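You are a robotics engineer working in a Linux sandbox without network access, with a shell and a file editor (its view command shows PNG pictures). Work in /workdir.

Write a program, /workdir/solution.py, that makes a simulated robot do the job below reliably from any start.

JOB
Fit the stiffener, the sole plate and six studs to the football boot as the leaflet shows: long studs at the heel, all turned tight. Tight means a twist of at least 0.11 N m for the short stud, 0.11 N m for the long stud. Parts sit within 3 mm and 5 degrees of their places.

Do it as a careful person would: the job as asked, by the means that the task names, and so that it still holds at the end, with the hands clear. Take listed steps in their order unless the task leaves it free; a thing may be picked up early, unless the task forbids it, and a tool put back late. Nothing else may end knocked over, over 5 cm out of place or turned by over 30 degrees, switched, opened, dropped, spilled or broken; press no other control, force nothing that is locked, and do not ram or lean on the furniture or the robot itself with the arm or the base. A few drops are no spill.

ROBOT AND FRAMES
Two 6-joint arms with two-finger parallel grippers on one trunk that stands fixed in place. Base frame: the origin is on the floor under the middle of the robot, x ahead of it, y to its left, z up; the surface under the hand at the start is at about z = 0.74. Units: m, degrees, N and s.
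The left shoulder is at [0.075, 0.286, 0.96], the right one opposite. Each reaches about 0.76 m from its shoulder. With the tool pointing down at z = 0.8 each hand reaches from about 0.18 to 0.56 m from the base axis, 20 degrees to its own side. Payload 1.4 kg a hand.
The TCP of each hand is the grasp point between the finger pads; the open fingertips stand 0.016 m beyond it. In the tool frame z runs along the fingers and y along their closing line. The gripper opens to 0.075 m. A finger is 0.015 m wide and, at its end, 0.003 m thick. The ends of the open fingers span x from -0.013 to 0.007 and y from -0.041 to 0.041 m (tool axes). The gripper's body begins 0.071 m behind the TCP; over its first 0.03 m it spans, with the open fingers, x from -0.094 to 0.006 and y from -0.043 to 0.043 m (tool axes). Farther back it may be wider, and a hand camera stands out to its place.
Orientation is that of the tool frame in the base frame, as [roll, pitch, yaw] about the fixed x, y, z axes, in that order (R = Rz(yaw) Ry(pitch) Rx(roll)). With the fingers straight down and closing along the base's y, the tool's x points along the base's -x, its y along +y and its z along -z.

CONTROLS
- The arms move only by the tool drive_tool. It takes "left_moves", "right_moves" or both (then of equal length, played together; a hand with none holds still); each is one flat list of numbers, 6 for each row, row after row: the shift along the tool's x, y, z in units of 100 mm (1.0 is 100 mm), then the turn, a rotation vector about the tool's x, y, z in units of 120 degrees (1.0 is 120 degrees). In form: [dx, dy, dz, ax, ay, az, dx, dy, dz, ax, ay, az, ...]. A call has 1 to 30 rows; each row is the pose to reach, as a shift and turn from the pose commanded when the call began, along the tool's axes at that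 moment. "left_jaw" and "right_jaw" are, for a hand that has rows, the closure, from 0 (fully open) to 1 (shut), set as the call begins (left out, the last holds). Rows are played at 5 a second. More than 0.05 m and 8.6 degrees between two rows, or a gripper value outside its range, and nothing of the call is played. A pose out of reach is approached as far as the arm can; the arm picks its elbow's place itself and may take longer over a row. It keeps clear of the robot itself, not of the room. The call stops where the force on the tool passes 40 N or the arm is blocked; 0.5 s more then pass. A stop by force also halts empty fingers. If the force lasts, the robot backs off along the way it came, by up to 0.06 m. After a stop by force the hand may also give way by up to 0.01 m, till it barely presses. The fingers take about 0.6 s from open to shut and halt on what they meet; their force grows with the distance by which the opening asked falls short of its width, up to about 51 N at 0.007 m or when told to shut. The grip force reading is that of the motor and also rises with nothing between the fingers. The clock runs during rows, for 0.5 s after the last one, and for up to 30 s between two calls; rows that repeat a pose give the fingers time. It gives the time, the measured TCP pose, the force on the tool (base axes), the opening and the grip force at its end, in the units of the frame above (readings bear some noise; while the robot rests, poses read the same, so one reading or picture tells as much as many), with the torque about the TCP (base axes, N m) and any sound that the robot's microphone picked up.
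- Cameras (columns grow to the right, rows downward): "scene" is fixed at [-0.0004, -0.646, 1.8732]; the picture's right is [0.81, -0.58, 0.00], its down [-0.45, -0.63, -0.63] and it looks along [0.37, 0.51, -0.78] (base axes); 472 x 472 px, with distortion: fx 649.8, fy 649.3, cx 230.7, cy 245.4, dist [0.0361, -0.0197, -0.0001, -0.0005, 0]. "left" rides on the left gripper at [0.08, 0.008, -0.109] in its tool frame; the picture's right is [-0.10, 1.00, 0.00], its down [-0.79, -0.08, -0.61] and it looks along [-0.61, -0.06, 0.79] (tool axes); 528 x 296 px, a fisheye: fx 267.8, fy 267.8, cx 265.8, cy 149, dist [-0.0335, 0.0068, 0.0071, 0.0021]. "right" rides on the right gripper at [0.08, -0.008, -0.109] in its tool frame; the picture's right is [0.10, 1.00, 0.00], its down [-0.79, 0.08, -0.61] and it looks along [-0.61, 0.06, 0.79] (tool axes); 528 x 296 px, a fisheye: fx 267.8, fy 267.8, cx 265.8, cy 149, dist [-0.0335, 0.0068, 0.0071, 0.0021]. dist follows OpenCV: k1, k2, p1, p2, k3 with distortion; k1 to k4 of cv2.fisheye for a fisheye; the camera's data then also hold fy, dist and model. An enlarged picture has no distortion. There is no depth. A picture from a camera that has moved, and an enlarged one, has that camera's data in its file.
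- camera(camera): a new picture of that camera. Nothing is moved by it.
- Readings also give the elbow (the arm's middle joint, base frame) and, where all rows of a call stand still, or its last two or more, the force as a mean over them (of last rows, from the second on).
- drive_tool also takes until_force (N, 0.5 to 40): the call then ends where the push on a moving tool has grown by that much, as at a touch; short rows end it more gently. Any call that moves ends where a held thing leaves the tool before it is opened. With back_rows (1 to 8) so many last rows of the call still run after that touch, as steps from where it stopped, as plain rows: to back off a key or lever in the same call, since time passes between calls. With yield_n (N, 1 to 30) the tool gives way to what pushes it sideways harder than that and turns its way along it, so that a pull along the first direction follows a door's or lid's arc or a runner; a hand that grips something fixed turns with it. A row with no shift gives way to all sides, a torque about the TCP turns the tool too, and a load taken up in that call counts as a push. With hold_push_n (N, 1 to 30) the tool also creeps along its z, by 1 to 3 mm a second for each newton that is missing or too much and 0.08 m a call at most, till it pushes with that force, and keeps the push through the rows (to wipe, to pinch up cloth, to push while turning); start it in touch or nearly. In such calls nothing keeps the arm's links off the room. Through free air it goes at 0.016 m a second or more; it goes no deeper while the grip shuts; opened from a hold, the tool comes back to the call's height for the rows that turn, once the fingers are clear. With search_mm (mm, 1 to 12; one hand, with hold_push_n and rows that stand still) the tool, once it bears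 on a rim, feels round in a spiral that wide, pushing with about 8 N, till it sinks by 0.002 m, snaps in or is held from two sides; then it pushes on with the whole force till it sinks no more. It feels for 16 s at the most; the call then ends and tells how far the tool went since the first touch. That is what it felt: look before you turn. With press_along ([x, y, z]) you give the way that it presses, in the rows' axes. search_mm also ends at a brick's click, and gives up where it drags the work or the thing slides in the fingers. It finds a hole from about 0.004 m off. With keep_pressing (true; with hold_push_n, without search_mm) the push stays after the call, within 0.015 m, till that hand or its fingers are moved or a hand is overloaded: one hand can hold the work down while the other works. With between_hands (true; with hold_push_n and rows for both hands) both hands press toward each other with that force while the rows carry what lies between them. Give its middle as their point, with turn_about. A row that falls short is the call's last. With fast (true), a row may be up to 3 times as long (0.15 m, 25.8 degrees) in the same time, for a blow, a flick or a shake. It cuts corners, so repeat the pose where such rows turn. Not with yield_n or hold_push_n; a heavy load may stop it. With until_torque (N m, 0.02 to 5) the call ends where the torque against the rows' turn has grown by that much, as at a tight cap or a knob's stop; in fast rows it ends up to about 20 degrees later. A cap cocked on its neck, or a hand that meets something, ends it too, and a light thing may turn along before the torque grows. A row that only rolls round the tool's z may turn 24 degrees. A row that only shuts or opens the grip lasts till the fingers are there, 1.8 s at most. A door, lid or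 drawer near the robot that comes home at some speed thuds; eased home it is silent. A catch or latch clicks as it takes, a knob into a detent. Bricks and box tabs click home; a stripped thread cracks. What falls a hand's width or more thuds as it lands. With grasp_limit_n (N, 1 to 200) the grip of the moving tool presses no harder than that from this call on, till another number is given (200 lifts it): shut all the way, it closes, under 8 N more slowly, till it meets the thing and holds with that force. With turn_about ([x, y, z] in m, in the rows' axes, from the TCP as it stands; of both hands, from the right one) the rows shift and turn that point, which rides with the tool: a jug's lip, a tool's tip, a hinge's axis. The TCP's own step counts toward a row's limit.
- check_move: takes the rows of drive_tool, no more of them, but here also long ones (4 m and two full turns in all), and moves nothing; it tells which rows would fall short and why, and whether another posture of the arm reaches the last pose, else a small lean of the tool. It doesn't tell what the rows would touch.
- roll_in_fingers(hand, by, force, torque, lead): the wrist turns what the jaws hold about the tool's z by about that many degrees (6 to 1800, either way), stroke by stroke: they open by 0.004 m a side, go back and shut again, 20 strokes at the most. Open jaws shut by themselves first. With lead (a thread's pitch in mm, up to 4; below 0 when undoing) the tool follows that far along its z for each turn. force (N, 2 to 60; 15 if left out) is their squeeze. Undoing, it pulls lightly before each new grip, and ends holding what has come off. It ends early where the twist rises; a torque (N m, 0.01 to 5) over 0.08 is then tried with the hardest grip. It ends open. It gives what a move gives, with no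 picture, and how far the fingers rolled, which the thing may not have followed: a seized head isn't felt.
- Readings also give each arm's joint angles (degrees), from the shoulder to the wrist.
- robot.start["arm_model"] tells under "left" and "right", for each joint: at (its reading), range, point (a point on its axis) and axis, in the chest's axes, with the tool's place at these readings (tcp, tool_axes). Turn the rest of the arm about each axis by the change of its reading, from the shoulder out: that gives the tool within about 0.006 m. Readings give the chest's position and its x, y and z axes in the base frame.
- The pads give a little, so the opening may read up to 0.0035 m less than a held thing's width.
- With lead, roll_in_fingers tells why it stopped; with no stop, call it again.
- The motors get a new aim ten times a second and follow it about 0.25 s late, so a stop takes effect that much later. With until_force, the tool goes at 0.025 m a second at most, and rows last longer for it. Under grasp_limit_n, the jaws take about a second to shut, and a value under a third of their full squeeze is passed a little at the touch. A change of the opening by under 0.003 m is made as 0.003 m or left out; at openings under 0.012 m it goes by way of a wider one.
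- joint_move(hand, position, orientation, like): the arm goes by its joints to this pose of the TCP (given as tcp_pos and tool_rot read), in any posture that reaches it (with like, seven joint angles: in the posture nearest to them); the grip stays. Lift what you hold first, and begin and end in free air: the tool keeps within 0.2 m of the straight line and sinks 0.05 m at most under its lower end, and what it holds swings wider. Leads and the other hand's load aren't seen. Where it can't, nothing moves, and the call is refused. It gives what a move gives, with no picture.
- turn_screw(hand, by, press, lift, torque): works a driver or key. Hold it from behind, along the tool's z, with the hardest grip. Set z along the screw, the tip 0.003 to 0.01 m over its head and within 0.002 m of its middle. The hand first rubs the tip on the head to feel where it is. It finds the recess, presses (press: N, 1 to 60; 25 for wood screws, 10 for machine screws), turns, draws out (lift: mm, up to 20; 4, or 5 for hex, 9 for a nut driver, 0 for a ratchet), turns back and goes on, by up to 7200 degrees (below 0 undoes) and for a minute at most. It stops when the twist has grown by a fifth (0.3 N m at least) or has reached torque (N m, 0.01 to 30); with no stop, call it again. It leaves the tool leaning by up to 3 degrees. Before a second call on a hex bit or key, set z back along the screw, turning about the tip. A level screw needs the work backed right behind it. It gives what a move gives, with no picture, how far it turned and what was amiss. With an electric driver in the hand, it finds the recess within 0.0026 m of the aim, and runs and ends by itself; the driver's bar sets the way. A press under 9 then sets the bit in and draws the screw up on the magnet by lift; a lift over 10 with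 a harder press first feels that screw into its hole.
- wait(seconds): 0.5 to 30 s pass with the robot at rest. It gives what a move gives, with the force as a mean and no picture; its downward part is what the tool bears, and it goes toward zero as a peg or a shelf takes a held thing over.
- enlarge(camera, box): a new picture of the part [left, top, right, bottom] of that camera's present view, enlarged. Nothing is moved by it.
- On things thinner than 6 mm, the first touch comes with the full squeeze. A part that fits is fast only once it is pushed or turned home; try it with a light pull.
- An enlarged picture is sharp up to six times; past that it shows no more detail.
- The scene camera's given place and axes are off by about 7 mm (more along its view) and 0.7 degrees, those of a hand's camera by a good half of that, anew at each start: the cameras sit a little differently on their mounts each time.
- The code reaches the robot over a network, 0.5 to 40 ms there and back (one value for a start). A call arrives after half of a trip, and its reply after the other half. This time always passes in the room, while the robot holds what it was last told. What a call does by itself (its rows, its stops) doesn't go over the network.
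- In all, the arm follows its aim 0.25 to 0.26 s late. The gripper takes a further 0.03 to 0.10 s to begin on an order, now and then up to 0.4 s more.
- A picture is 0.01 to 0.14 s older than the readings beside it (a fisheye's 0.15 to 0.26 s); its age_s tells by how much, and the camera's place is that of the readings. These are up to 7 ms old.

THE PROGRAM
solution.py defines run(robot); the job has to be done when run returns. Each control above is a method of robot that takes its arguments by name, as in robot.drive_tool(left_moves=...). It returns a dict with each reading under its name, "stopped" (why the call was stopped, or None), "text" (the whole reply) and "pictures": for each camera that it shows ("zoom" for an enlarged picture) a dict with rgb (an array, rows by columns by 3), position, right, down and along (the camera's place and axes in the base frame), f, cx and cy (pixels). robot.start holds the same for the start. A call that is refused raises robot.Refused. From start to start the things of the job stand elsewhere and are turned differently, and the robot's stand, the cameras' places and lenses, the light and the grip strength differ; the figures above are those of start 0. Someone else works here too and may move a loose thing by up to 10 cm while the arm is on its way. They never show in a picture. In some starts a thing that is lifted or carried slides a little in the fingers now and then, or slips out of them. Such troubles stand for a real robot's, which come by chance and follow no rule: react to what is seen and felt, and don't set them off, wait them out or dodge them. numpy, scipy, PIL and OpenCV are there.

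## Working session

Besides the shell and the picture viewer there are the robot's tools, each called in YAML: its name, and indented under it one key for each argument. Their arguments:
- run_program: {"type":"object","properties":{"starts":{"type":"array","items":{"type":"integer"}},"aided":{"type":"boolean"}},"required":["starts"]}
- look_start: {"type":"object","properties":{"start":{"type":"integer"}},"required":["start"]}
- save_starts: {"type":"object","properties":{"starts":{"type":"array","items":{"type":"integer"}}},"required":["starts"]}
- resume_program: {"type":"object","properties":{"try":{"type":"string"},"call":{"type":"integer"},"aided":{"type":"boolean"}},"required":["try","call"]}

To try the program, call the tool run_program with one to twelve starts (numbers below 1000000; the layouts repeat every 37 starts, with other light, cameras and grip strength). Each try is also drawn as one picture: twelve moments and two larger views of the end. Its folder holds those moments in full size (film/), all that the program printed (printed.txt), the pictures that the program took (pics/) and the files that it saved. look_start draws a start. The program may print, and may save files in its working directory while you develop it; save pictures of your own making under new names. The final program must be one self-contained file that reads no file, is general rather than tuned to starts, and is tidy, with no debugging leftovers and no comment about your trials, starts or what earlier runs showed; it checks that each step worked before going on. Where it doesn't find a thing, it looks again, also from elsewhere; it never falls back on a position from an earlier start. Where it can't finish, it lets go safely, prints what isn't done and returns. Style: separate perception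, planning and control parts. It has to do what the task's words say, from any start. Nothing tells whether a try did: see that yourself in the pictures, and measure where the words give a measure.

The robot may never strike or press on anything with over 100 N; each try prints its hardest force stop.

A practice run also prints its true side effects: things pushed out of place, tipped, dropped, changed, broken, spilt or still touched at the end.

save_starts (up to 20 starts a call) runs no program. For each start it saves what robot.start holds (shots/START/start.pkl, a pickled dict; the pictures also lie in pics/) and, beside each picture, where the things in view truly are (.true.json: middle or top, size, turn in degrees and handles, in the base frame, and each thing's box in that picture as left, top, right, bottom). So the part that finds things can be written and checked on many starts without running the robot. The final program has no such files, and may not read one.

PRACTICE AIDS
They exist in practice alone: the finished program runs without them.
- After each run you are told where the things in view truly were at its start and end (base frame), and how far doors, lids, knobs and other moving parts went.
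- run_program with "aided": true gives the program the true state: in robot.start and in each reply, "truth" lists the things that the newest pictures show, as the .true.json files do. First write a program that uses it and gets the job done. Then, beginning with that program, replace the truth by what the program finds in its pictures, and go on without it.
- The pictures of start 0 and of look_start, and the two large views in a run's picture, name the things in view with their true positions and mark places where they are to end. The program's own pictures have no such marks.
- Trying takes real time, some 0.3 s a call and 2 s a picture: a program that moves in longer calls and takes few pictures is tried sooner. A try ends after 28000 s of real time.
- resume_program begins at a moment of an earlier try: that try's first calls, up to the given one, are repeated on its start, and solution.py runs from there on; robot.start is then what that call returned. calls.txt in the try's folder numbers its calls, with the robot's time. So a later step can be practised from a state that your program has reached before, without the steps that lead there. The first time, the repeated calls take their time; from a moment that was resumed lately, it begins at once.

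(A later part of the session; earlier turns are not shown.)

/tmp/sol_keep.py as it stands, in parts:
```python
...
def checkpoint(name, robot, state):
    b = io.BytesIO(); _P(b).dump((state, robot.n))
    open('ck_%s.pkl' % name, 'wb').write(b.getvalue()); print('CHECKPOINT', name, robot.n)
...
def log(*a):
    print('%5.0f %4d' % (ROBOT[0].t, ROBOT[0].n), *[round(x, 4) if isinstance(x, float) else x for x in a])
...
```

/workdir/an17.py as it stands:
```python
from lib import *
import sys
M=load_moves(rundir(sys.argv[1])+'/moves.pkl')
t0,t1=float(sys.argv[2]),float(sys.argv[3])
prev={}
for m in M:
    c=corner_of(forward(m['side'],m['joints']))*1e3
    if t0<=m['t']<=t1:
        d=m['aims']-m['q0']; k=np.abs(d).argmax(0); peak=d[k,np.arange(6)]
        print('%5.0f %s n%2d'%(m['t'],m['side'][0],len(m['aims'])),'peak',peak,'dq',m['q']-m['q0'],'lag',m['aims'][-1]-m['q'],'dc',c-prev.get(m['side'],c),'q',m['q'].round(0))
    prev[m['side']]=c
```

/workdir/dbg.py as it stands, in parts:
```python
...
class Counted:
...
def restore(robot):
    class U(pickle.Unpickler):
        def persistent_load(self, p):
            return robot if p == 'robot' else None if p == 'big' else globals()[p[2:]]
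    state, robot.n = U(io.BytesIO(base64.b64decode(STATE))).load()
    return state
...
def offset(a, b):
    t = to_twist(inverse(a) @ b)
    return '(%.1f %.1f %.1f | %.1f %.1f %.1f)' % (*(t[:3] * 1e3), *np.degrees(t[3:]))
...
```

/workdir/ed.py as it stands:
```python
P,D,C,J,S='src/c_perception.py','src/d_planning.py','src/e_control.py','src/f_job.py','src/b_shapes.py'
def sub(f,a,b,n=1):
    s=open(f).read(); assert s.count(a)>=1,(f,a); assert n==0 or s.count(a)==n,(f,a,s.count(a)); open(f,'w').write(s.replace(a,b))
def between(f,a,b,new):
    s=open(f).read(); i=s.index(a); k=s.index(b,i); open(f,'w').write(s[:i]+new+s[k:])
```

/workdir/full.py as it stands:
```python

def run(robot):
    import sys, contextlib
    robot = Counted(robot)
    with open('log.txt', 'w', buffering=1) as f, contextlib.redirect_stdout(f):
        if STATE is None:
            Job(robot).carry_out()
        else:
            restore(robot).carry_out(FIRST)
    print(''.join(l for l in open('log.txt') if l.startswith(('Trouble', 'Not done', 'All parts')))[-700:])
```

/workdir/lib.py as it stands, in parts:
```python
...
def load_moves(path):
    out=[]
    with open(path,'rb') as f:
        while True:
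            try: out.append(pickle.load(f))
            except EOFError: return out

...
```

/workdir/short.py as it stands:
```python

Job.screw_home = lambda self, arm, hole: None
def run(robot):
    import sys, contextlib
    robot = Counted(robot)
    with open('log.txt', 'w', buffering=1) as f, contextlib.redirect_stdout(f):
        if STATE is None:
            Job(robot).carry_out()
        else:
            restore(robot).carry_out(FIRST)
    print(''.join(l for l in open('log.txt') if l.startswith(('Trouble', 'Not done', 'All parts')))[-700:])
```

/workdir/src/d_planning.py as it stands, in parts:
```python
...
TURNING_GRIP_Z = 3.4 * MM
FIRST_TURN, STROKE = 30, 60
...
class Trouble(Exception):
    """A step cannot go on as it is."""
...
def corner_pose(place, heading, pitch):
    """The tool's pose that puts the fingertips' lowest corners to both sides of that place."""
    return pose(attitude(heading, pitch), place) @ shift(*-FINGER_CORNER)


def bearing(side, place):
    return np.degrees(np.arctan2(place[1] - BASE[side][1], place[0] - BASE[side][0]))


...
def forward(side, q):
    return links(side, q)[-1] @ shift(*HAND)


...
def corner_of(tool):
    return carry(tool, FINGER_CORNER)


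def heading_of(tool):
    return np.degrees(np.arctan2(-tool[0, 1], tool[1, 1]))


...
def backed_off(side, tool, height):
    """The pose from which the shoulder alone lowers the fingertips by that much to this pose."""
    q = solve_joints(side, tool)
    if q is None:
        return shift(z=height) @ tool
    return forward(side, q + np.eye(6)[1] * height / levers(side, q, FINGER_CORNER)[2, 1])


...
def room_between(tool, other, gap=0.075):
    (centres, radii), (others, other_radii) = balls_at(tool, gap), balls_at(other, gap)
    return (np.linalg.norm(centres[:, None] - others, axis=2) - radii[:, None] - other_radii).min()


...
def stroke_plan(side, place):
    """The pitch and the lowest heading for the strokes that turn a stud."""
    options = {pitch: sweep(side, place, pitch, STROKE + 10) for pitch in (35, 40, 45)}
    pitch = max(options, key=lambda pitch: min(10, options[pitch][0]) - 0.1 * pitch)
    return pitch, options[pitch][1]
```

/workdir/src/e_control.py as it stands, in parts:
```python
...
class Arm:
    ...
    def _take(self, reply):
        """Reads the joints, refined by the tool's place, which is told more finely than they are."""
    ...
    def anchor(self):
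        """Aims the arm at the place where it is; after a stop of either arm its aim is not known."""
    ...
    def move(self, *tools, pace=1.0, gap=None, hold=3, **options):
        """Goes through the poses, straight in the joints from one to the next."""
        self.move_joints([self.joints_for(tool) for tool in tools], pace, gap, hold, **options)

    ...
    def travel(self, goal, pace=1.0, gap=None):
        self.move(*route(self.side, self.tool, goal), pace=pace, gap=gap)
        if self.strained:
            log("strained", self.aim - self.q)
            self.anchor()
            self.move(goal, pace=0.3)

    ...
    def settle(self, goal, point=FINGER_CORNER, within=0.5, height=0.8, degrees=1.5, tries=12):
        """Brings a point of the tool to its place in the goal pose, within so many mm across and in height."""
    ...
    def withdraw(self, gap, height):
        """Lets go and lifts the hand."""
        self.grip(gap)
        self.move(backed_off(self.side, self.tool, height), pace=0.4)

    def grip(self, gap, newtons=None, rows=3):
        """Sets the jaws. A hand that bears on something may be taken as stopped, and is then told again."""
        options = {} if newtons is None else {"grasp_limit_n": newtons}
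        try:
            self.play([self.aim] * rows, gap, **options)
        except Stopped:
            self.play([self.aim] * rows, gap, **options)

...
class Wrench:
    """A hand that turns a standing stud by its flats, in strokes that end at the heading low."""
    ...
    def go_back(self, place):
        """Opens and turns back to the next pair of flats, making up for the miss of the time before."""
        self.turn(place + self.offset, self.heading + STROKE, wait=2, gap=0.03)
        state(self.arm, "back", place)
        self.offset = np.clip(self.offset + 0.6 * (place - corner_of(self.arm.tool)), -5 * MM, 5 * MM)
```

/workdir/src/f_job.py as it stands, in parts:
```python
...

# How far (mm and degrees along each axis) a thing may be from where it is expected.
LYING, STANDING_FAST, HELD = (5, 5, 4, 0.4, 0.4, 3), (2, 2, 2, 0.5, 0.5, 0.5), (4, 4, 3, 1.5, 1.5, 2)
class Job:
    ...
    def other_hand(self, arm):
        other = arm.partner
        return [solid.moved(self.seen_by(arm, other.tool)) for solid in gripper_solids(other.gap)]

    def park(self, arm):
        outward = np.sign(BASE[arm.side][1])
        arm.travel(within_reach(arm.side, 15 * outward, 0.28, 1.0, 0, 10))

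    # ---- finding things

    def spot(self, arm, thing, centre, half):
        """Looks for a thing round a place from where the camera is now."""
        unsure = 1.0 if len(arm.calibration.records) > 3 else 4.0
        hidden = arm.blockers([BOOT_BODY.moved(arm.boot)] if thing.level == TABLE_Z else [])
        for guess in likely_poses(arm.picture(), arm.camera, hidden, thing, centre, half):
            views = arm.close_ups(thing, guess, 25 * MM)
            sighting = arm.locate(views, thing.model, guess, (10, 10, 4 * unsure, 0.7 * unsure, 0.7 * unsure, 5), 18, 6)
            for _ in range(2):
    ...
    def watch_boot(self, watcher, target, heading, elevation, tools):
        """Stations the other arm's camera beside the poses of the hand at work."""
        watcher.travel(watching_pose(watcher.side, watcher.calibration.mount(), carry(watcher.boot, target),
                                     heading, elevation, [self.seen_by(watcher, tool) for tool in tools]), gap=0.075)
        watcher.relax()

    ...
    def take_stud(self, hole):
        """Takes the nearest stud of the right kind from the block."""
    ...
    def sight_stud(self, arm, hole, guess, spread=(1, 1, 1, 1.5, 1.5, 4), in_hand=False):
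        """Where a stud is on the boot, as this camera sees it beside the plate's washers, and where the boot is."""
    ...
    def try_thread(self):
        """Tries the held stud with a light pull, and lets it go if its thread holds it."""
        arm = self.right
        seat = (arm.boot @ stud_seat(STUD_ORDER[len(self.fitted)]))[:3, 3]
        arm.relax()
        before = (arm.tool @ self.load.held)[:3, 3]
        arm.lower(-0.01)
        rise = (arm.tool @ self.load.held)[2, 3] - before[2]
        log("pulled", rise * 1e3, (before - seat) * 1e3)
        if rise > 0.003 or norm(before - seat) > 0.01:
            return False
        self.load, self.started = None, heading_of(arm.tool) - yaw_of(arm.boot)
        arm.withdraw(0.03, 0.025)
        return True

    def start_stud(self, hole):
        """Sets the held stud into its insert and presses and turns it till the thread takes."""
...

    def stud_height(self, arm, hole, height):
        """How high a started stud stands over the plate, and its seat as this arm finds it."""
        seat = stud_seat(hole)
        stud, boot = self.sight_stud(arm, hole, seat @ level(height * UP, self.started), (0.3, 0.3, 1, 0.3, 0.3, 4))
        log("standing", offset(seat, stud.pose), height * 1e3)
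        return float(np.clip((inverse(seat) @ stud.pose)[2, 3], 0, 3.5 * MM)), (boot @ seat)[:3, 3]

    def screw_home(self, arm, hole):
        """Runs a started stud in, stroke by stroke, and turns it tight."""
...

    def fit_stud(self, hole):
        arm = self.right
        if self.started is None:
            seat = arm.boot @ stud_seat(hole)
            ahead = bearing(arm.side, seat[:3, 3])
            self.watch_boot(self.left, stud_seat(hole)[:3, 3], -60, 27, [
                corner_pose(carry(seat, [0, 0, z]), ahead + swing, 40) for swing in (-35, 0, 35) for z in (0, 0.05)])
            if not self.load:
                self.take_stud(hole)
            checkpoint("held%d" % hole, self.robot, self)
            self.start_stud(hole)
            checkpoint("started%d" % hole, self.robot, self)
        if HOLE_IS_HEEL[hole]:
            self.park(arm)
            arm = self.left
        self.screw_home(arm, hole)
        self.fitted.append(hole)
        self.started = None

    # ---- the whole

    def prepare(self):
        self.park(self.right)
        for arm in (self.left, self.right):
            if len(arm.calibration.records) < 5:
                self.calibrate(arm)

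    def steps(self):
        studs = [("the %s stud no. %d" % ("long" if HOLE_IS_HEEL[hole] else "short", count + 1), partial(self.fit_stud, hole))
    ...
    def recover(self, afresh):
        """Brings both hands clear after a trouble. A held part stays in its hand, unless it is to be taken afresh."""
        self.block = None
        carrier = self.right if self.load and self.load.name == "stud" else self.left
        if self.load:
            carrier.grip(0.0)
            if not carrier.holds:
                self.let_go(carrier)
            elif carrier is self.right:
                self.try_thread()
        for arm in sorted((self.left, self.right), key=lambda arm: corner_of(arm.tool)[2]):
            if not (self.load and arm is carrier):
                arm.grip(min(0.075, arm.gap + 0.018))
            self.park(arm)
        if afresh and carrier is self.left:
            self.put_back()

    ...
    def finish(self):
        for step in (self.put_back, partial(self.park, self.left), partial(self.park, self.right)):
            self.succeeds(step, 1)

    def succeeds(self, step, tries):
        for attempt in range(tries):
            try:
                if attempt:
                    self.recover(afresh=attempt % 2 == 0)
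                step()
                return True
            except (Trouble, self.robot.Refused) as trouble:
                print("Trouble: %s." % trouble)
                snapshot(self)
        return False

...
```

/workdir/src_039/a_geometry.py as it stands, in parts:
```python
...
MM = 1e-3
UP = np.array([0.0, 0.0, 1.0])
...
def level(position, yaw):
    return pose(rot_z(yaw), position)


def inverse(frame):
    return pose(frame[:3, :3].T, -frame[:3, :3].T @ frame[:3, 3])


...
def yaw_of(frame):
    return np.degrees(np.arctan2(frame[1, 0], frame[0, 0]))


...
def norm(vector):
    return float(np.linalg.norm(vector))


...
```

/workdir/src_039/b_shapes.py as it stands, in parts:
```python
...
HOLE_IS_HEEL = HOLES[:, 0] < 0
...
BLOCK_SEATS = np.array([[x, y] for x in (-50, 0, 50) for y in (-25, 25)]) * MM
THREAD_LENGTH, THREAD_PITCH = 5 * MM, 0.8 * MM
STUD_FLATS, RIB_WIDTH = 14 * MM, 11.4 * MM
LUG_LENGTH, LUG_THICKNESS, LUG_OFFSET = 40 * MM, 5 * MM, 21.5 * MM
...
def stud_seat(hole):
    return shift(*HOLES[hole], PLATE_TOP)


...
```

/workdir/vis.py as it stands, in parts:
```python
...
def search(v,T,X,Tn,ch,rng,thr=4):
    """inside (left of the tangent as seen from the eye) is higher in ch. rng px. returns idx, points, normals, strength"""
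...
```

```bash
cd /workdir && python an17.py 044_start133 893 905 | cut -c1-250;  python an17.py 044_start137 954 966 | cut -c1-250; sed -n '420,436p' runs/044_start133/calls.txt; cat > solution.py <<'E'
def run(robot):
    r = robot.start
    print(r.get('stopped')); print(r['text'][:1500])
E
```

```text
  894 r n 3 peak [ 0.55  2.55 -3.42  3.4  -3.55  5.09] dq [ 0.32  1.05 -2.08  2.29 -1.69  2.7 ] lag [ 0.22  1.5  -1.34  1.1  -1.86  2.39] dc [ 0.05 -0.17 -0.02] q [ 35.  48.  64.  36. -31.  34.]
  895 r n 3 peak [ 0.22  1.5  -1.34  1.1  -1.86  2.39] dq [ 0.05 -0.    0.    0.   -1.11  1.8 ] lag [ 0.18  1.5  -1.34  1.1  -0.75  0.59] dc [ 1.44 -1.21  1.13] q [ 35.  48.  64.  36. -32.  35.]
  896 r n 6 peak [ 0.1  -4.12 -0.97  0.69 -0.61  0.48] dq [-0.15 -2.15 -0.12 -0.2   0.11  0.  ] lag [ 0.11 -1.97 -0.1   0.05 -0.45  0.25] dc [ 3.08  2.18 21.6 ] q [ 35.  46.  64.  36. -32.  35.]
  898 l n 5 peak [-10.46  -7.62  10.47  -9.9    6.58 -10.52] dq [-8.63 -5.11  7.85 -6.93  4.19 -7.6 ] lag [-1.82 -2.51  2.62 -2.96  2.39 -2.92] dc [-41.03 -48.97  -0.75] q [-24.  16.  97.  25. -34.  40.]
  899 r n 3 peak [0. 0. 0. 0. 0. 0.] dq [ 0.01  0.   -0.01 -0.01  0.    0.  ] lag [-0.01 -0.    0.01  0.01 -0.   -0.  ] dc [-0.01  0.08  0.26] q [ 35.  46.  64.  36. -32.  35.]
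  900 r n18 peak [-50.14 -44.26  29.03  43.12  32.06 -37.86] dq [0. 0. 0. 0. 0. 0.] lag [-50.14 -44.26  29.03  43.12  32.06 -37.86] dc [0. 0. 0.] q [ 35.  46.  64.  36. -32.  35.]
  901 r n 3 peak [0. 0. 0. 0. 0. 0.] dq [0. 0. 0. 0. 0. 0.] lag [0. 0. 0. 0. 0. 0.] dc [0. 0. 0.] q [ 35.  46.  64.  36. -32.  35.]
  902 r n18 peak [-50.14 -44.26  29.03  43.12  32.06 -37.86] dq [0. 0. 0. 0. 0. 0.] lag [-50.14 -44.26  29.03  43.12  32.06 -37.86] dc [0. 0. 0.] q [ 35.  46.  64.  36. -32.  35.]
  903 r n 3 peak [0. 0. 0. 0. 0. 0.] dq [ 0.01 -0.    0.    0.01  0.   -0.  ] lag [-0.01  0.   -0.   -0.01 -0.    0.  ] dc [-0.01 -0.    0.02] q [ 35.  46.  64.  36. -32.  35.]
  904 r n18 peak [-50.16 -44.26  29.02  43.11  32.06 -37.86] dq [0. 0. 0. 0. 0. 0.] lag [-50.16 -44.26  29.02  43.11  32.06 -37.86] dc [0. 0. 0.] q [ 35.  46.  64.  36. -32.  35.]
  955 r n 3 peak [ 0.32  1.32 -1.06  1.19 -1.84  2.18] dq [-0.01  0.23 -0.75  0.93 -0.7   1.4 ] lag [ 0.33  1.09 -0.31  0.26 -1.14  0.78] dc [ 0.65 -1.25  1.62] q [ 34.  49.  60.  40. -28.  37.]
  957 r n 6 peak [ 0.2  -4.29 -0.29 -0.14 -0.85  0.61] dq [-0.19 -2.88  0.08 -0.08 -0.01  0.1 ] lag [ 0.13 -1.41 -0.33 -0.06 -0.26  0.17] dc [ 2.54  1.78 25.79] q [ 34.  46.  60.  40. -28.  37.]
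  958 l n 5 peak [-5.67  2.78 -3.15  3.87 -3.9   4.8 ] dq [-5.97  2.07 -2.21  2.76 -2.81  4.1 ] lag [ 0.29  0.7  -0.93  1.11 -1.09  0.7 ] dc [-26.08 -44.44  -4.22] q [-27.  14. 100.  21. -29.  31.]
  960 l n 3 peak [ 0.02 -0.   -0.17 -0.05 -0.4   0.29] dq [-0.05 -0.04 -0.05  0.08  0.11  0.  ] lag [ 0.07  0.04 -0.12 -0.13 -0.51  0.28] dc [-0.34 -0.08 -0.14] q [-27.  14. 100.  21. -29.  31.]
  961 r n18 peak [-33.77 -48.27  78.35 -60.18  27.78 -38.2 ] dq [ 0.1   0.15 -2.92  2.45 -0.69  0.01] lag [-33.74 -29.89  81.27 -62.63  28.08 -37.84] dc [ 2.91 -0.58 13.89] q [ 34.  46.  57.  43. -28.  37.]
  964 r n 3 peak [ 0.06 -0.03 -0.02 -0.31  0.11 -0.1 ] dq [-0.08 -0.02  0.02 -0.06  0.   -0.  ] lag [ 0.14 -0.   -0.04 -0.24  0.11 -0.09] dc [ 0.01 -0.11 -0.02] q [ 34.  46.  57.  43. -28.  37.]
420 891.2 s drive_tool
421 892.4 s drive_tool
422 893.5 s drive_tool
423 894.8 s drive_tool
424 896.5 s drive_tool
425 896.6 s enlarge
426 897.6 s drive_tool
427 897.6 s camera
428 897.7 s camera
429 897.7 s camera
430 899.0 s drive_tool
431 899.8 s drive_tool
432 899.8 s camera
433 899.8 s camera
434 899.9 s camera
435 901.2 s drive_tool
436 901.9 s drive_tool
```

resume_program:
  try: "044_start133"
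  call: 426

```text
start 133: the program ran to its end; ended at 898 s after 0 calls; force stops 0; side effects: none; picture: runs/045_start133/film.png
truly, at the start (base frame, m): stiffener middle [0.648, 0.287, 0.746], turned -105.0 degrees; sole plate middle [0.492, 0.318, 0.746], turned -80.0 degrees; short stud middle [0.409, -0.267, 0.763], turned -60.0 degrees; short stud middle [0.459, -0.354, 0.763], turned -60.0 degrees; short stud middle [0.452, -0.242, 0.763], turned -60.0 degrees; short stud middle [0.477, -0.285, 0.763], turned -60.0 degrees; long stud middle [0.434, -0.31, 0.765], turned -60.0 degrees; long stud middle [0.503, -0.328, 0.765], turned -60.0 degrees; stud block middle [0.456, -0.298, 0.749], turned -60.0 degrees
truly, at the end (base frame, m): stiffener middle [0.53, 0.032, 0.869], turned 90.0 degrees; sole plate middle [0.53, -0.001, 0.871], turned -90.0 degrees; short stud middle [0.557, -0.088, 0.875], turned 149.0 degrees; short stud middle [0.459, -0.354, 0.763], turned -60.0 degrees; short stud middle [0.558, -0.034, 0.875], turned 81.0 degrees; short stud middle [0.477, -0.285, 0.763], turned -60.0 degrees; long stud middle [0.434, -0.31, 0.765], turned -60.0 degrees; long stud middle [0.502, -0.328, 0.765], turned -60.0 degrees; leaflet middle [0.84, -0.086, 0.873], turned -95.0 degrees; stud block middle [0.456, -0.298, 0.749], turned -60.0 degrees
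None
t: 897.6
left_tcp_pos: [0.4614, 0.0441, 0.983]
left_tool_rot: [169.6, 51.6, 97.7]
left_force: [6.2, -1.7, 1.5]
left_moment: [0.03, 0.09, -0.03]
left_finger_gap: 0.0751
left_grip_force: 0.0
left_joint angles: [24.0, 16.1, 0.0, 96.9, 24.6, 55.9, -39.6]
left_elbow: [0.1449, 0.2622, 1.214]
left hand out of reach, approached as far as the arm can: row 2 (row 2: the arm would meet the other arm; short by 0.014 m and 0.0 degrees)
right_tcp_pos: [0.5578, -0.0361, 0.9059]
right_tool_rot: [-177.6, 45.4, 170.2]
right_force: [0.0, -0.2, -2.6]
right_moment: [0.04, -0.03, 0.02]
right_finger_gap: 0.0301
right_grip_force: 0.1
right_joint angles: [34.7, 46.0, 0.0, 64.2, 35.6, 121.9, 35.4]
right_elbow: [0.233, -0.181, 1.1432]
left joints allow a turn about the tool's z of: [0.0, -30.0]
chest position: [0.0002, -0.0001, 0.9599]
chest axes: [[1.0, 0.0, 0.0], [0.0, 1.0, 0.0], [0.0, 0.0, 1.0]]
```

```bash
cd /workdir && cat > an32.py <<'E'
from lib import *
import sys
for d in sorted(glob.glob('runs/%s_*'%sys.argv[1])):
    M=load_moves(d+'/moves.pkl'); cur={}; out=[]
    for m in M:
        cur[m['side']]=(forward(m['side'],m['q']),m['gap'],m['q'])
        if len(cur)==2:
            out.append((room_between(cur['left'][0],cur['right'][0]),m['t'],m['side']))
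    out=sorted(out)[:400]
    seen=[];
    for r,t,s in out:
        if all(abs(t-u)>150 for _,u,_ in seen): seen.append((r,t,s))
    print(d,[(round(r*1e3),round(t),s[0]) for r,t,s in seen[:6]])
E
python an32.py 044; python an32.py 043
```

```text
runs/044_start117 [(13, 928, 'l'), (33, 149, 'l'), (50, 642, 'r'), (52, 1267, 'r'), (53, 1614, 'r'), (54, 398, 'r')]
runs/044_start129 [(20, 922, 'l'), (29, 755, 'r'), (31, 1578, 'r'), (35, 1402, 'r'), (37, 1246, 'r'), (38, 323, 'r')]
runs/044_start130 [(3, 886, 'l'), (42, 1209, 'r'), (43, 654, 'r'), (43, 1408, 'r'), (44, 1559, 'r'), (45, 1043, 'r')]
runs/044_start133 [(4, 903, 'r'), (32, 203, 'l'), (46, 652, 'r'), (47, 376, 'r'), (212, 28, 'l')]
runs/044_start135 [(30, 866, 'l'), (38, 594, 'r'), (39, 188, 'l'), (44, 1210, 'r'), (44, 1520, 'r'), (47, 1360, 'r')]
runs/044_start137 [(6, 961, 'r'), (29, 200, 'l'), (35, 781, 'r'), (46, 1324, 'r'), (47, 386, 'r'), (47, 549, 'r')]
runs/044_start140 [(-14, 878, 'l'), (28, 626, 'r'), (29, 195, 'l'), (30, 1185, 'r'), (30, 1377, 'r'), (31, 1029, 'r')]
runs/044_start146 [(-1, 958, 'l'), (26, 664, 'r'), (30, 1516, 'r'), (33, 1116, 'r'), (34, 1278, 'r'), (36, 192, 'l')]
runs/043_start100 [(19, 368, 'l'), (28, 211, 'l'), (56, 589, 'r'), (212, 26, 'l')]
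runs/043_start101 [(19, 358, 'l'), (48, 536, 'r'), (56, 171, 'l'), (281, 11, 'l')]
runs/043_start102 [(32, 417, 'l'), (38, 236, 'l'), (54, 634, 'r'), (226, 28, 'l')]
runs/043_start103 [(22, 342, 'l'), (36, 179, 'l'), (44, 557, 'r'), (216, 28, 'l')]
runs/043_start104 [(8, 330, 'l'), (48, 522, 'r'), (50, 161, 'l'), (303, 10, 'l')]
runs/043_start105 [(9, 312, 'l'), (46, 496, 'r'), (47, 119, 'l')]
runs/043_start106 [(28, 324, 'l'), (51, 150, 'l'), (54, 527, 'r')]
runs/043_start107 [(33, 336, 'l'), (47, 543, 'r'), (53, 184, 'l'), (239, 26, 'l')]
runs/043_start108 [(21, 336, 'l'), (41, 179, 'l'), (61, 585, 'r'), (224, 29, 'l')]
runs/043_start109 [(-3, 356, 'l'), (36, 702, 'r'), (47, 194, 'l'), (53, 536, 'r'), (222, 28, 'l')]
runs/043_start110 [(15, 359, 'l'), (25, 205, 'l'), (46, 533, 'r'), (220, 28, 'l')]
runs/043_start111 [(36, 300, 'l'), (46, 138, 'l'), (56, 495, 'r')]
```

```bash
cd /workdir && python - <<'E'
from ed import *
between(J, '    def fit_stud(self', '    # ---- the whole', '''    def fit_stud(self, hole):
        """The right hand starts a stud as the left one watches; the nearer hand screws it home, the other away."""
        seat = stud_seat(hole)
        if self.started is None:
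            if not self.load:
                self.take_stud(hole)
            place = (self.right.boot @ seat)[:3, 3]
            self.watch_boot(self.left, seat[:3, 3], -60, 27, [
                corner_pose(place + z * UP, bearing("right", place) + swing, 40) for swing in (-35, 0, 35) for z in (0, 0.05)])
            checkpoint("held%d" % hole, self.robot, self)
            self.start_stud(hole)
            checkpoint("started%d" % hole, self.robot, self)
        arm = self.left if HOLE_IS_HEEL[hole] else self.right
        self.park(arm.partner)
        self.screw_home(arm, hole)
        self.fitted.append(hole)
        self.started = None

''')
between(J, '        for arm in sorted((self.left, self.right), key', '        if afresh and', '''        for arm in (self.left, self.right):
            if not (self.load and arm is carrier):
                arm.grip(min(0.075, arm.gap + 0.018))
        self.park_both()
''')
sub(J, '''    # ---- finding things
''', '''    def park_both(self):
        """Parks the higher hand first, unless the other one is in its way."""
        higher = max((self.left, self.right), key=lambda arm: corner_of(arm.tool)[2])
        try:
            self.park(higher)
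            self.park(higher.partner)
        except Stopped:
            self.park(higher.partner)
            self.park(higher)

    # ---- finding things
''')
sub(J, '''        for step in (self.put_back, partial(self.park, self.left), partial(self.park, self.right)):''', '''        for step in (self.put_back, self.park_both):''')
E
grep -n "step \|stroke stopped" runs/044_start146/log.txt | cut -c1-150 | head -60
```

```text
194:  566  315 stroke stopped
196:  569  317     step 0.18 c [-4.3   0.76 -0.31] hd 3.4 lag [-0.37 -1.31  1.32 -2.17 -1.37  1.84] gap 0.013 57.2 M [-0.18, 0.24, 0.28] F [5.5, 4.2, 
197:  570  318     step 0.24 c [-3.18  1.75 -0.55] hd 0.5 lag [-0.07  1.42 -1.15 -0.61 -1.64  1.91] gap 0.013 56.4 M [0.1, -0.15, 0.34] F [-9.2, -6.4,
198:  571  319     step 0.30 c [-2.66  1.99 -0.31] hd -2.1 lag [ 0.03  1.4  -1.05  0.83 -1.99  2.3 ] gap 0.013 56.9 M [0.05, 0.08, 0.4] F [-6.9, -4.9,
319:  948  458 stroke stopped
321:  951  460     step 0.13 c [-1.7   1.51  0.08] hd -3.0 lag [-0.03  1.52 -0.99  0.93 -1.39  1.69] gap 0.013 57.0 M [0.0, -0.08, 0.22] F [-8.7, -6.3
322:  952  461     step 0.21 c [-1.17  1.54  0.19] hd -5.8 lag [ 0.05  1.78 -1.52  1.55 -1.57  1.9 ] gap 0.013 57.2 M [-0.01, 0.01, 0.3] F [-6.9, -6.0
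323:  954  462     step 0.24 c [0.17 0.87 0.23] hd -9.0 lag [ 0.26  1.34 -0.57  0.89 -1.78  1.87] gap 0.013 56.8 M [0.11, -0.03, 0.33] F [-7.8, -7.3, 
420: 1280  570     step 0.16 c [1.15 1.83 2.23] hd -10.2 lag [ 0.18  1.54 -1.14  1.66 -1.35  1.26] gap 0.0138 51.3 M [-0.01, -0.05, 0.25] F [-6.0, -3.
422: 1288  574     step 0.19 c [-0.11  0.18  0.36] hd 46.9 lag [ 0.1  -1.23  1.18 -1.39 -0.98  1.46] gap 0.0136 57.4 M [-0.09, 0.09, 0.28] F [6.2, 1.8
423: 1289  575     step 0.22 c [-0.   -0.1   0.37] hd 44.1 lag [ 0.17 -1.04  0.77 -0.92 -1.16  1.68] gap 0.0136 57.1 M [-0.02, 0.07, 0.31] F [6.2, 2.1
424: 1290  576     step 0.28 c [-0.25 -0.12  0.3 ] hd 41.4 lag [ 0.16 -0.95  1.14 -1.42 -1.26  1.99] gap 0.0136 56.5 M [-0.12, 0.06, 0.37] F [5.4, 0.4
553: 1674  730 stroke stopped
555: 1676  732     step 0.12 c [1.5  0.18 0.3 ] hd 48.7 lag [ 0.3  -1.56  1.45 -1.25 -1.37  1.48] gap 0.0128 57.2 M [-0.13, 0.17, 0.22] F [6.4, 3.4, 0
556: 1678  733     step 0.14 c [1.31 0.32 0.27] hd 45.6 lag [ 0.29 -1.53  1.39 -1.19 -1.37  1.36] gap 0.0128 56.7 M [0.07, 0.06, 0.23] F [6.2, 2.5, 0.
557: 1679  734     step 0.23 c [1.1  0.5  0.77] hd 42.5 lag [ 0.17 -1.35  1.17 -0.98 -1.04  1.3 ] gap 0.0128 57.3 M [0.1, 0.06, 0.32] F [6.1, 1.9, 1.4
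558: 1680  735     step 0.21 c [1.28 0.21 0.78] hd 40.2 lag [ 0.35 -1.28  1.16 -0.98 -1.69  1.94] gap 0.0128 56.8 M [-0.08, 0.19, 0.31] F [5.6, 3.0, 2
559: 1681  736     step 0.25 c [1.15 0.21 0.67] hd 37.2 lag [ 0.3  -1.11  1.32 -1.16 -1.55  1.97] gap 0.0128 57.0 M [-0.11, 0.15, 0.34] F [6.7, 3.4, 1
657: 2016  842 stroke stopped
659: 2019  844     step 0.16 c [ 0.2   1.95 -0.76] hd -54.5 lag [ 0.03  1.72 -1.32  1.42 -1.23  1.93] gap 0.013 57.3 M [0.01, 0.12, 0.27] F [-7.5, 1.8
660: 2020  845     step 0.17 c [ 0.47  2.18 -0.85] hd -57.7 lag [ 0.04  1.45 -0.74  0.83 -1.32  1.77] gap 0.013 56.6 M [0.05, 0.13, 0.28] F [-8.6, 0.7
661: 2022  846     step 0.20 c [ 0.43  1.99 -0.88] hd -59.8 lag [ 0.13  1.82 -1.47  1.7  -1.7   2.67] gap 0.013 57.4 M [-0.02, 0.22, 0.31] F [-7.3, 0.
663: 2029  850     step 0.24 c [0.61 0.82 1.83] hd -3.2 lag [ 0.2  -1.61  1.5  -1.7  -1.43  2.26] gap 0.0132 56.7 M [-0.17, 0.15, 0.35] F [6.8, -3.9, 
664: 2030  851     step 0.30 c [0.58 0.8  1.6 ] hd -5.8 lag [ 0.2  -1.28  0.74 -0.86 -1.52  2.65] gap 0.0132 57.3 M [0.0, -0.01, 0.41] F [4.8, -3.0, -
777: 2373  975 stroke stopped
779: 2376  977     step 0.20 c [-0.82  1.71  1.73] hd -53.2 lag [-0.54 -1.34  1.33 -1.64 -0.81  2.45] gap 0.0132 56.6 M [0.06, 0.31, 0.3] F [7.1, -1.6
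780: 2377  978     step 0.22 c [-0.83  1.33  1.32] hd -56.1 lag [-0.1   1.65 -0.93  0.8  -1.46  2.47] gap 0.0132 57.2 M [-0.04, 0.19, 0.32] F [-7.8, 1
781: 2378  979     step 0.30 c [-0.06  3.27  0.93] hd -58.9 lag [ 0.04  1.45 -0.58  0.41 -1.56  2.44] gap 0.013 57.1 M [0.01, 0.05, 0.4] F [-7.3, 0.4,
```

```bash
cd /workdir && cat > an33.py <<'E'
import re,glob,sys,numpy as np
for d in sorted(glob.glob('runs/%s_*'%sys.argv[1])):
    print(d); seq=[];n=0;idle=[];hs=[];cs=[]
    for l in open(d+'/log.txt'):
        m=re.search(r'step ([-\d.]+) c',l)
        if m: seq.append(m[1].replace('0.','.'))
        if ' turned c' in l:
            n+=1; M=float(re.search(r'M \[[^,]*,[^,]*, ([-\d.]+)',l)[1]); idle.append(M)
        if ' back c' in l:
            cs.append([float(x) for x in re.search(r'c \[([^\]]*)\]',l)[1].split()])
            if seq: seq.append('|')
        if 'stroke stopped' in l: seq.append('S')
        m=re.search(r'standing \(([-\d. ]+)\|',l)
        if m: hs.append(m[1].split()[2])
        if 'CHECKPOINT step' in l and n:
            c=np.abs(cs).max(0)
            print('  n',n,'idle %.2f+-%.2f'%(np.median(idle[:-1]),np.std(idle[:-2])),'last %.2f'%idle[-1],'miss',c.round(1),'h',' '.join(hs),' :',' '.join(seq)); seq=[];n=0;idle=[];hs=[];cs=[]
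E
python an33.py 044
```

```text
runs/044_start117
  n 28 idle 0.10+-0.02 last 0.02 miss [2.2 1.7 4.9] h 2.4 2.6 2.3 1.5 0.5 -0.3  : S .19 .24 .22
  n 28 idle 0.10+-0.02 last 0.08 miss [1.7 1.8 2.7] h 2.8 2.8 1.8 0.7 0.2 -0.2  : S .20 .23 .29
  n 28 idle 0.09+-0.02 last 0.01 miss [1.4 1.7 1.4] h 3.1 3.1 2.2 1.3 0.5 -0.2  : S .17 .23 .28
  n 28 idle 0.10+-0.02 last -0.01 miss [1.5 1.8 3.3] h 3.3 3.2 2.1 1.2 0.4 0.2  : S .13 .19 | .27 .30
  n 28 idle 0.10+-0.02 last -0.02 miss [3.1 2.4 1.8] h 3.4 3.5 -0.4 1.6 0.5 0.1  : S .14 .22 | .26 .27
  n 28 idle 0.10+-0.02 last 0.05 miss [2.3 2.8 2.4] h 3.4 3.7 3.4 2.7 1.0 -0.3  : S .17 .20 .24 | .32 .35
runs/044_start129
  n 28 idle 0.10+-0.02 last 0.08 miss [1.2 1.7 2.4] h 2.3 2.1 1.7 1.0 0.5 0.2  : S .20 .22 .28
  n 28 idle 0.09+-0.02 last 0.02 miss [1.6 2.4 2.4] h 3.2 3.1 2.0 1.2 0.6 0.3  : S .20 .21 .21 | .26 .34
  n 28 idle 0.09+-0.03 last 0.05 miss [1.6 1.4 1.5] h 3.5 3.3 2.4 1.4 0.6 0.2  : S .18 .22 .24
  n 28 idle 0.10+-0.02 last 0.05 miss [1.7 2.  1.4] h 3.5 3.2 2.2 0.7 0.5 0.4  : S .21 .23 | .26 .29
  n 28 idle 0.11+-0.02 last 0.00 miss [1.9 2.3 1. ] h 3.3 3.5 3.4 0.6 0.5 0.1  : S .16 .16 | .21 .26
  n 28 idle 0.09+-0.02 last 0.03 miss [2.2 1.9 1.3] h 3.5 3.7 2.7 2.4 0.7 -0.3  : S .20 .22 .26
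runs/044_start130
  n 28 idle 0.11+-0.02 last 0.18 miss [2.1 1.8 2.9] h 2.5 2.7 2.2 1.4 0.6 0.1  : S .20 .22 .30
  n 28 idle 0.11+-0.02 last -0.03 miss [1.4 2.3 2.2] h 3.3 3.1 1.9 1.2 0.6 0.2  : S .18 .25 .23
  n 28 idle 0.11+-0.03 last 0.05 miss [0.9 1.2 1.5] h 3.5 3.4 2.5 1.5 0.7 0.2  : S .16 .15 .21 .29
  n 28 idle 0.11+-0.02 last 0.05 miss [2.4 1.3 2.1] h 3.5 3.3 2.2 1.4 0.6 0.4  : S .21 .23
  n 28 idle 0.09+-0.02 last 0.20 miss [1.6 1.7 1.1] h 3.5 3.5 2.5 -0.8 0.0 0.1  : .16 | .23 .25
  n 28 idle 0.10+-0.01 last 0.09 miss [2.5 2.2 1.9] h 3.5 3.7 2.7 1.9 0.7 -0.3  : S .21 .21 .22 | .28 .32
runs/044_start133
  n 28 idle 0.10+-0.02 last 0.04 miss [1.6 1.7 2.3] h 2.9 2.9 2.3 1.4 0.5 0.2  : S .19 .22 .26
  n 28 idle 0.11+-0.02 last 0.04 miss [1.6 1.5 1.8] h 3.5 3.8 2.8 1.4 0.5 -0.0  : S .20 .19 .25 .30
runs/044_start135
  n 28 idle 0.09+-0.02 last 0.15 miss [2.6 1.6 2. ] h 2.8 2.7 2.2 1.4 0.6 0.3  : S .17 .22 .29
  n 28 idle 0.10+-0.02 last 0.05 miss [1.9 1.8 2.1] h 3.3 3.1 2.1 1.2 0.5 0.3  : S .17 .13 .17 .25 | .30 .31
  n 28 idle 0.10+-0.03 last 0.07 miss [1.9 2.  1.6] h 3.4 3.5 2.4 1.5 0.7 0.4  : S .15 .22 .24
  n 28 idle 0.10+-0.02 last 0.05 miss [2.  2.2 2.5] h 3.5 3.3 2.3 1.3 0.5 0.4  : S .18 .21 .23 | .30 .31
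  n 28 idle 0.11+-0.02 last 0.01 miss [1.8 1.8 1.8] h 3.4 3.5 2.6 1.7 0.8 0.2  : S .16 .14 .21 | .28 .30
  n 28 idle 0.11+-0.02 last 0.09 miss [3.  1.7 1.6] h 3.5 3.7 3.5 2.1 1.0 -0.3  : S .20 .19 .28
runs/044_start137
  n 28 idle 0.10+-0.02 last 0.19 miss [2.3 1.7 2.3] h 3.4 3.2 2.4 1.4 0.6 0.3  : S .20 .23 .27
  n 28 idle 0.11+-0.02 last 0.11 miss [2.6 2.  3. ] h 3.3 3.6 2.5 1.3 0.5 0.1  : S .19 .20 .27
  n 28 idle 0.11+-0.02 last 0.05 miss [2.2 1.8 1.6] h 3.6 3.4 2.5 1.6 0.7 0.4  : S .21 .16 | .26 .27
  n 28 idle 0.11+-0.02 last -0.01 miss [1.6 2.2 2.4] h 3.6 3.2 2.3 1.4 0.6 0.4  : S .18 .16 | .19 .25 .34
  n 28 idle 0.11+-0.02 last 0.07 miss [2.3 2.  2.9] h 3.4 3.4 3.5 1.9 0.9 0.1  : S .17 .21 .21 | .30 .34
  n 28 idle 0.10+-0.02 last 0.16 miss [1.7 2.  2.5] h 3.6 3.6 2.7 1.9 0.9 -0.2  : S .18 .22 .27
runs/044_start140
  n 28 idle 0.10+-0.02 last 0.03 miss [1.4 1.9 1.5] h 3.1 3.1 2.1 1.1 0.2 -0.4  : S .18 .22 .24
  n 28 idle 0.10+-0.02 last 0.05 miss [1.1 1.9 1.7] h 3.2 2.8 1.8 0.9 0.1 -0.2  : S .16 .22 .25
  n 28 idle 0.11+-0.02 last 0.13 miss [1.9 1.5 1.6] h 3.1 3.1 2.1 1.2 0.4 -0.3  : S .11 .21 .24
  n 28 idle 0.11+-0.02 last 0.05 miss [1.6 1.8 2.2] h 3.4 3.3 2.2 1.3 0.5 0.2  : S .14 .20 .21 | .30 .26
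  n 28 idle 0.11+-0.02 last 0.06 miss [1.6 2.8 1.6] h -0.1 3.8 2.6 1.6 0.8 0.2  : S .20 .17 | .30 .31
  n 29 idle 0.11+-0.02 last 0.08 miss [2.5 2.5 1.4] h 3.5 3.7 2.9 2.7 0.8 -0.2  : S .15 .21 .23
runs/044_start146
  n 28 idle 0.10+-0.02 last 0.00 miss [1.4 2.  1.5] h 2.8 2.5 2.1 1.3 0.6 0.1  : S .18 .24 .30
  n 28 idle 0.09+-0.02 last 0.02 miss [2.2 2.5 3. ] h 3.2 3.4 2.1 1.1 0.6 0.1  : S .13 .21 .24
  n 28 idle 0.09+-0.02 last 0.20 miss [1.9 2.3 2.5] h 3.5 3.4 2.3 1.5 0.7 0.4  : .16 | .19 .22 .28
  n 29 idle 0.10+-0.02 last 0.02 miss [2.  2.  1.5] h 3.5 3.3 2.2 1.2 0.5 0.4  : S .12 .14 .23 .21 .25
  n 28 idle 0.11+-0.02 last 0.00 miss [1.6 3.  1.6] h 3.3 3.4 2.4 1.2 0.7 0.1  : S .16 .17 .20 | .24 .30
  n 28 idle 0.10+-0.02 last 0.04 miss [2.1 1.8 2.4] h 3.5 3.6 2.8 2.7 0.9 -0.1  : S .20 .22 .30
```

```bash
cd /workdir && grep -n "park_both\|def fit_stud" src/f_job.py && python - <<'E'
from ed import *
between(J, '    def stud_height(self', '    def fit_stud(', '''    def follow_stud(self, arm, hole):
        """Mends the reckoned height of the started stud by sight; gives its seat as this arm finds it."""
        seat, (heading, height) = stud_seat(hole), self.started
        stud, boot = self.sight_stud(arm, hole, seat @ level(height * UP, heading), (0.3, 0.3, 1, 0.3, 0.3, 4))
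        log("standing", offset(seat, stud.pose), height * 1e3)
        height += np.clip((inverse(seat) @ stud.pose)[2, 3] - height, -MM, MM)
        self.started = Started(heading, float(np.clip(height, 0, STARTED_HEIGHT)))
        return (boot @ seat)[:3, 3]

    def screw_home(self, arm, hole):
        """Runs the started stud in, stroke by stroke, and turns it tight."""
        seat = (arm.boot @ stud_seat(hole))[:3, 3]
        pitch, low = stroke_plan(arm.side, seat)
        heading = low + 10 + (self.started.heading + yaw_of(arm.boot) - low - 10) % STROKE
        above = backed_off(arm.side, corner_pose(seat, heading, pitch), 0.028)
        if norm(corner_of(arm.tool) - corner_of(above)) > 0.02:
            arm.travel(above, gap=0.03)
        else:
            arm.move(above, pace=0.5, gap=0.03)
        seat = self.follow_stud(arm, hole)
        goal = corner_pose(seat + (self.started.height + TURNING_GRIP_Z) * UP, heading, pitch)
        arm.move(backed_off(arm.side, goal, 0.003), pace=0.3)
        arm.settle(goal, within=1.5, height=1.2, degrees=3, tries=5)
        wrench = Wrench(arm, pitch, low, heading)
        for stroke in range(45):
            if stroke % 7 == 1:
                seat = self.follow_stud(arm, hole)
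            height = self.started.height
            place = seat + (height + TURNING_GRIP_Z) * UP
            tight = wrench.stroke(place, wary=height < 1.5 * MM)
            self.started = Started(heading_of(arm.tool) - yaw_of(arm.boot),
                                   max(0.0, height - STROKE / 360 * THREAD_PITCH))
            if tight:
                arm.withdraw(0.03, 0.025)
                self.follow_stud(arm, hole)
                if self.started.height > 1.5 * MM:
                    raise Trouble("a stud is tight before it is down")
                return
            wrench.go_back(place)
        raise Trouble("a stud doesn't get tight")

''')
sub(J, '''self.load, self.started = None, heading_of(arm.tool) - yaw_of(arm.boot)''', '''self.load, self.started = None, Started(heading_of(arm.tool) - yaw_of(arm.boot), STARTED_HEIGHT)''')
sub(J, '''# How far (mm and degrees''', '''# A stud that stands in its thread: the heading of a pair of flats on the boot, and its height over the plate.
Started = namedtuple("Started", "heading height")

# How far (mm and degrees''')
sub(S, '''THREAD_LENGTH, THREAD_PITCH = 5 * MM, 0.8 * MM
''', '''THREAD_LENGTH, THREAD_PITCH, STARTED_HEIGHT = 5 * MM, 0.8 * MM, 3.5 * MM
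''')
sub(J, '''except (Trouble, self.robot.Refused) as trouble''', '''except (Trouble, self.robot.Refused, np.linalg.LinAlgError) as trouble''')
E
cat > x1.py <<'E'

def run(robot):
    robot = Counted(robot); job = restore(robot)
    for arm in (job.left, job.right):
        arm._take(robot.start)
    for arm in (job.left, job.right):
        arm.anchor(); print(arm.side, 'adrift', arm.adrift)
    job.recover(False)
    for arm in (job.left, job.right): print(arm.side, corner_of(arm.tool), arm.adrift, arm.aim - arm.q)
E
CK=runs/044_start133/ck_step5.pkl ./build.sh dbg.py x1.py
```

```text
34:    def park_both(self):
464:    def fit_stud(self, hole):
509:        self.park_both()
520:        for step in (self.put_back, self.park_both):
```

resume_program:
  try: "044_start133"
  call: 426

```text
start 133: the program ran to its end; ended at 910 s after 10 calls; force stops 0; side effects: none; picture: runs/046_start133/film.png
truly, at the start (base frame, m): stiffener middle [0.648, 0.287, 0.746], turned -105.0 degrees; sole plate middle [0.492, 0.318, 0.746], turned -80.0 degrees; short stud middle [0.409, -0.267, 0.763], turned -60.0 degrees; short stud middle [0.459, -0.354, 0.763], turned -60.0 degrees; short stud middle [0.452, -0.242, 0.763], turned -60.0 degrees; short stud middle [0.477, -0.285, 0.763], turned -60.0 degrees; long stud middle [0.434, -0.31, 0.765], turned -60.0 degrees; long stud middle [0.503, -0.328, 0.765], turned -60.0 degrees; stud block middle [0.456, -0.298, 0.749], turned -60.0 degrees
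truly, at the end (base frame, m): stiffener middle [0.53, 0.032, 0.869], turned 90.0 degrees; sole plate middle [0.53, -0.001, 0.871], turned -90.0 degrees; short stud middle [0.557, -0.088, 0.875], turned 149.0 degrees; short stud middle [0.459, -0.354, 0.763], turned -60.0 degrees; short stud middle [0.558, -0.034, 0.875], turned 81.0 degrees; short stud middle [0.477, -0.285, 0.763], turned -60.0 degrees; long stud middle [0.434, -0.31, 0.765], turned -60.0 degrees; long stud middle [0.502, -0.328, 0.765], turned -60.0 degrees; stud block middle [0.456, -0.298, 0.749], turned -60.0 degrees
left adrift True
right adrift True
left [0.32 0.37 1.  ] False [ 0.12 -0.03 -0.06  0.06  0.01  0.1 ]
right [ 0.33 -0.37  1.01] False [-0.05 -0.04  0.05 -0.01  0.07 -0.01]
```

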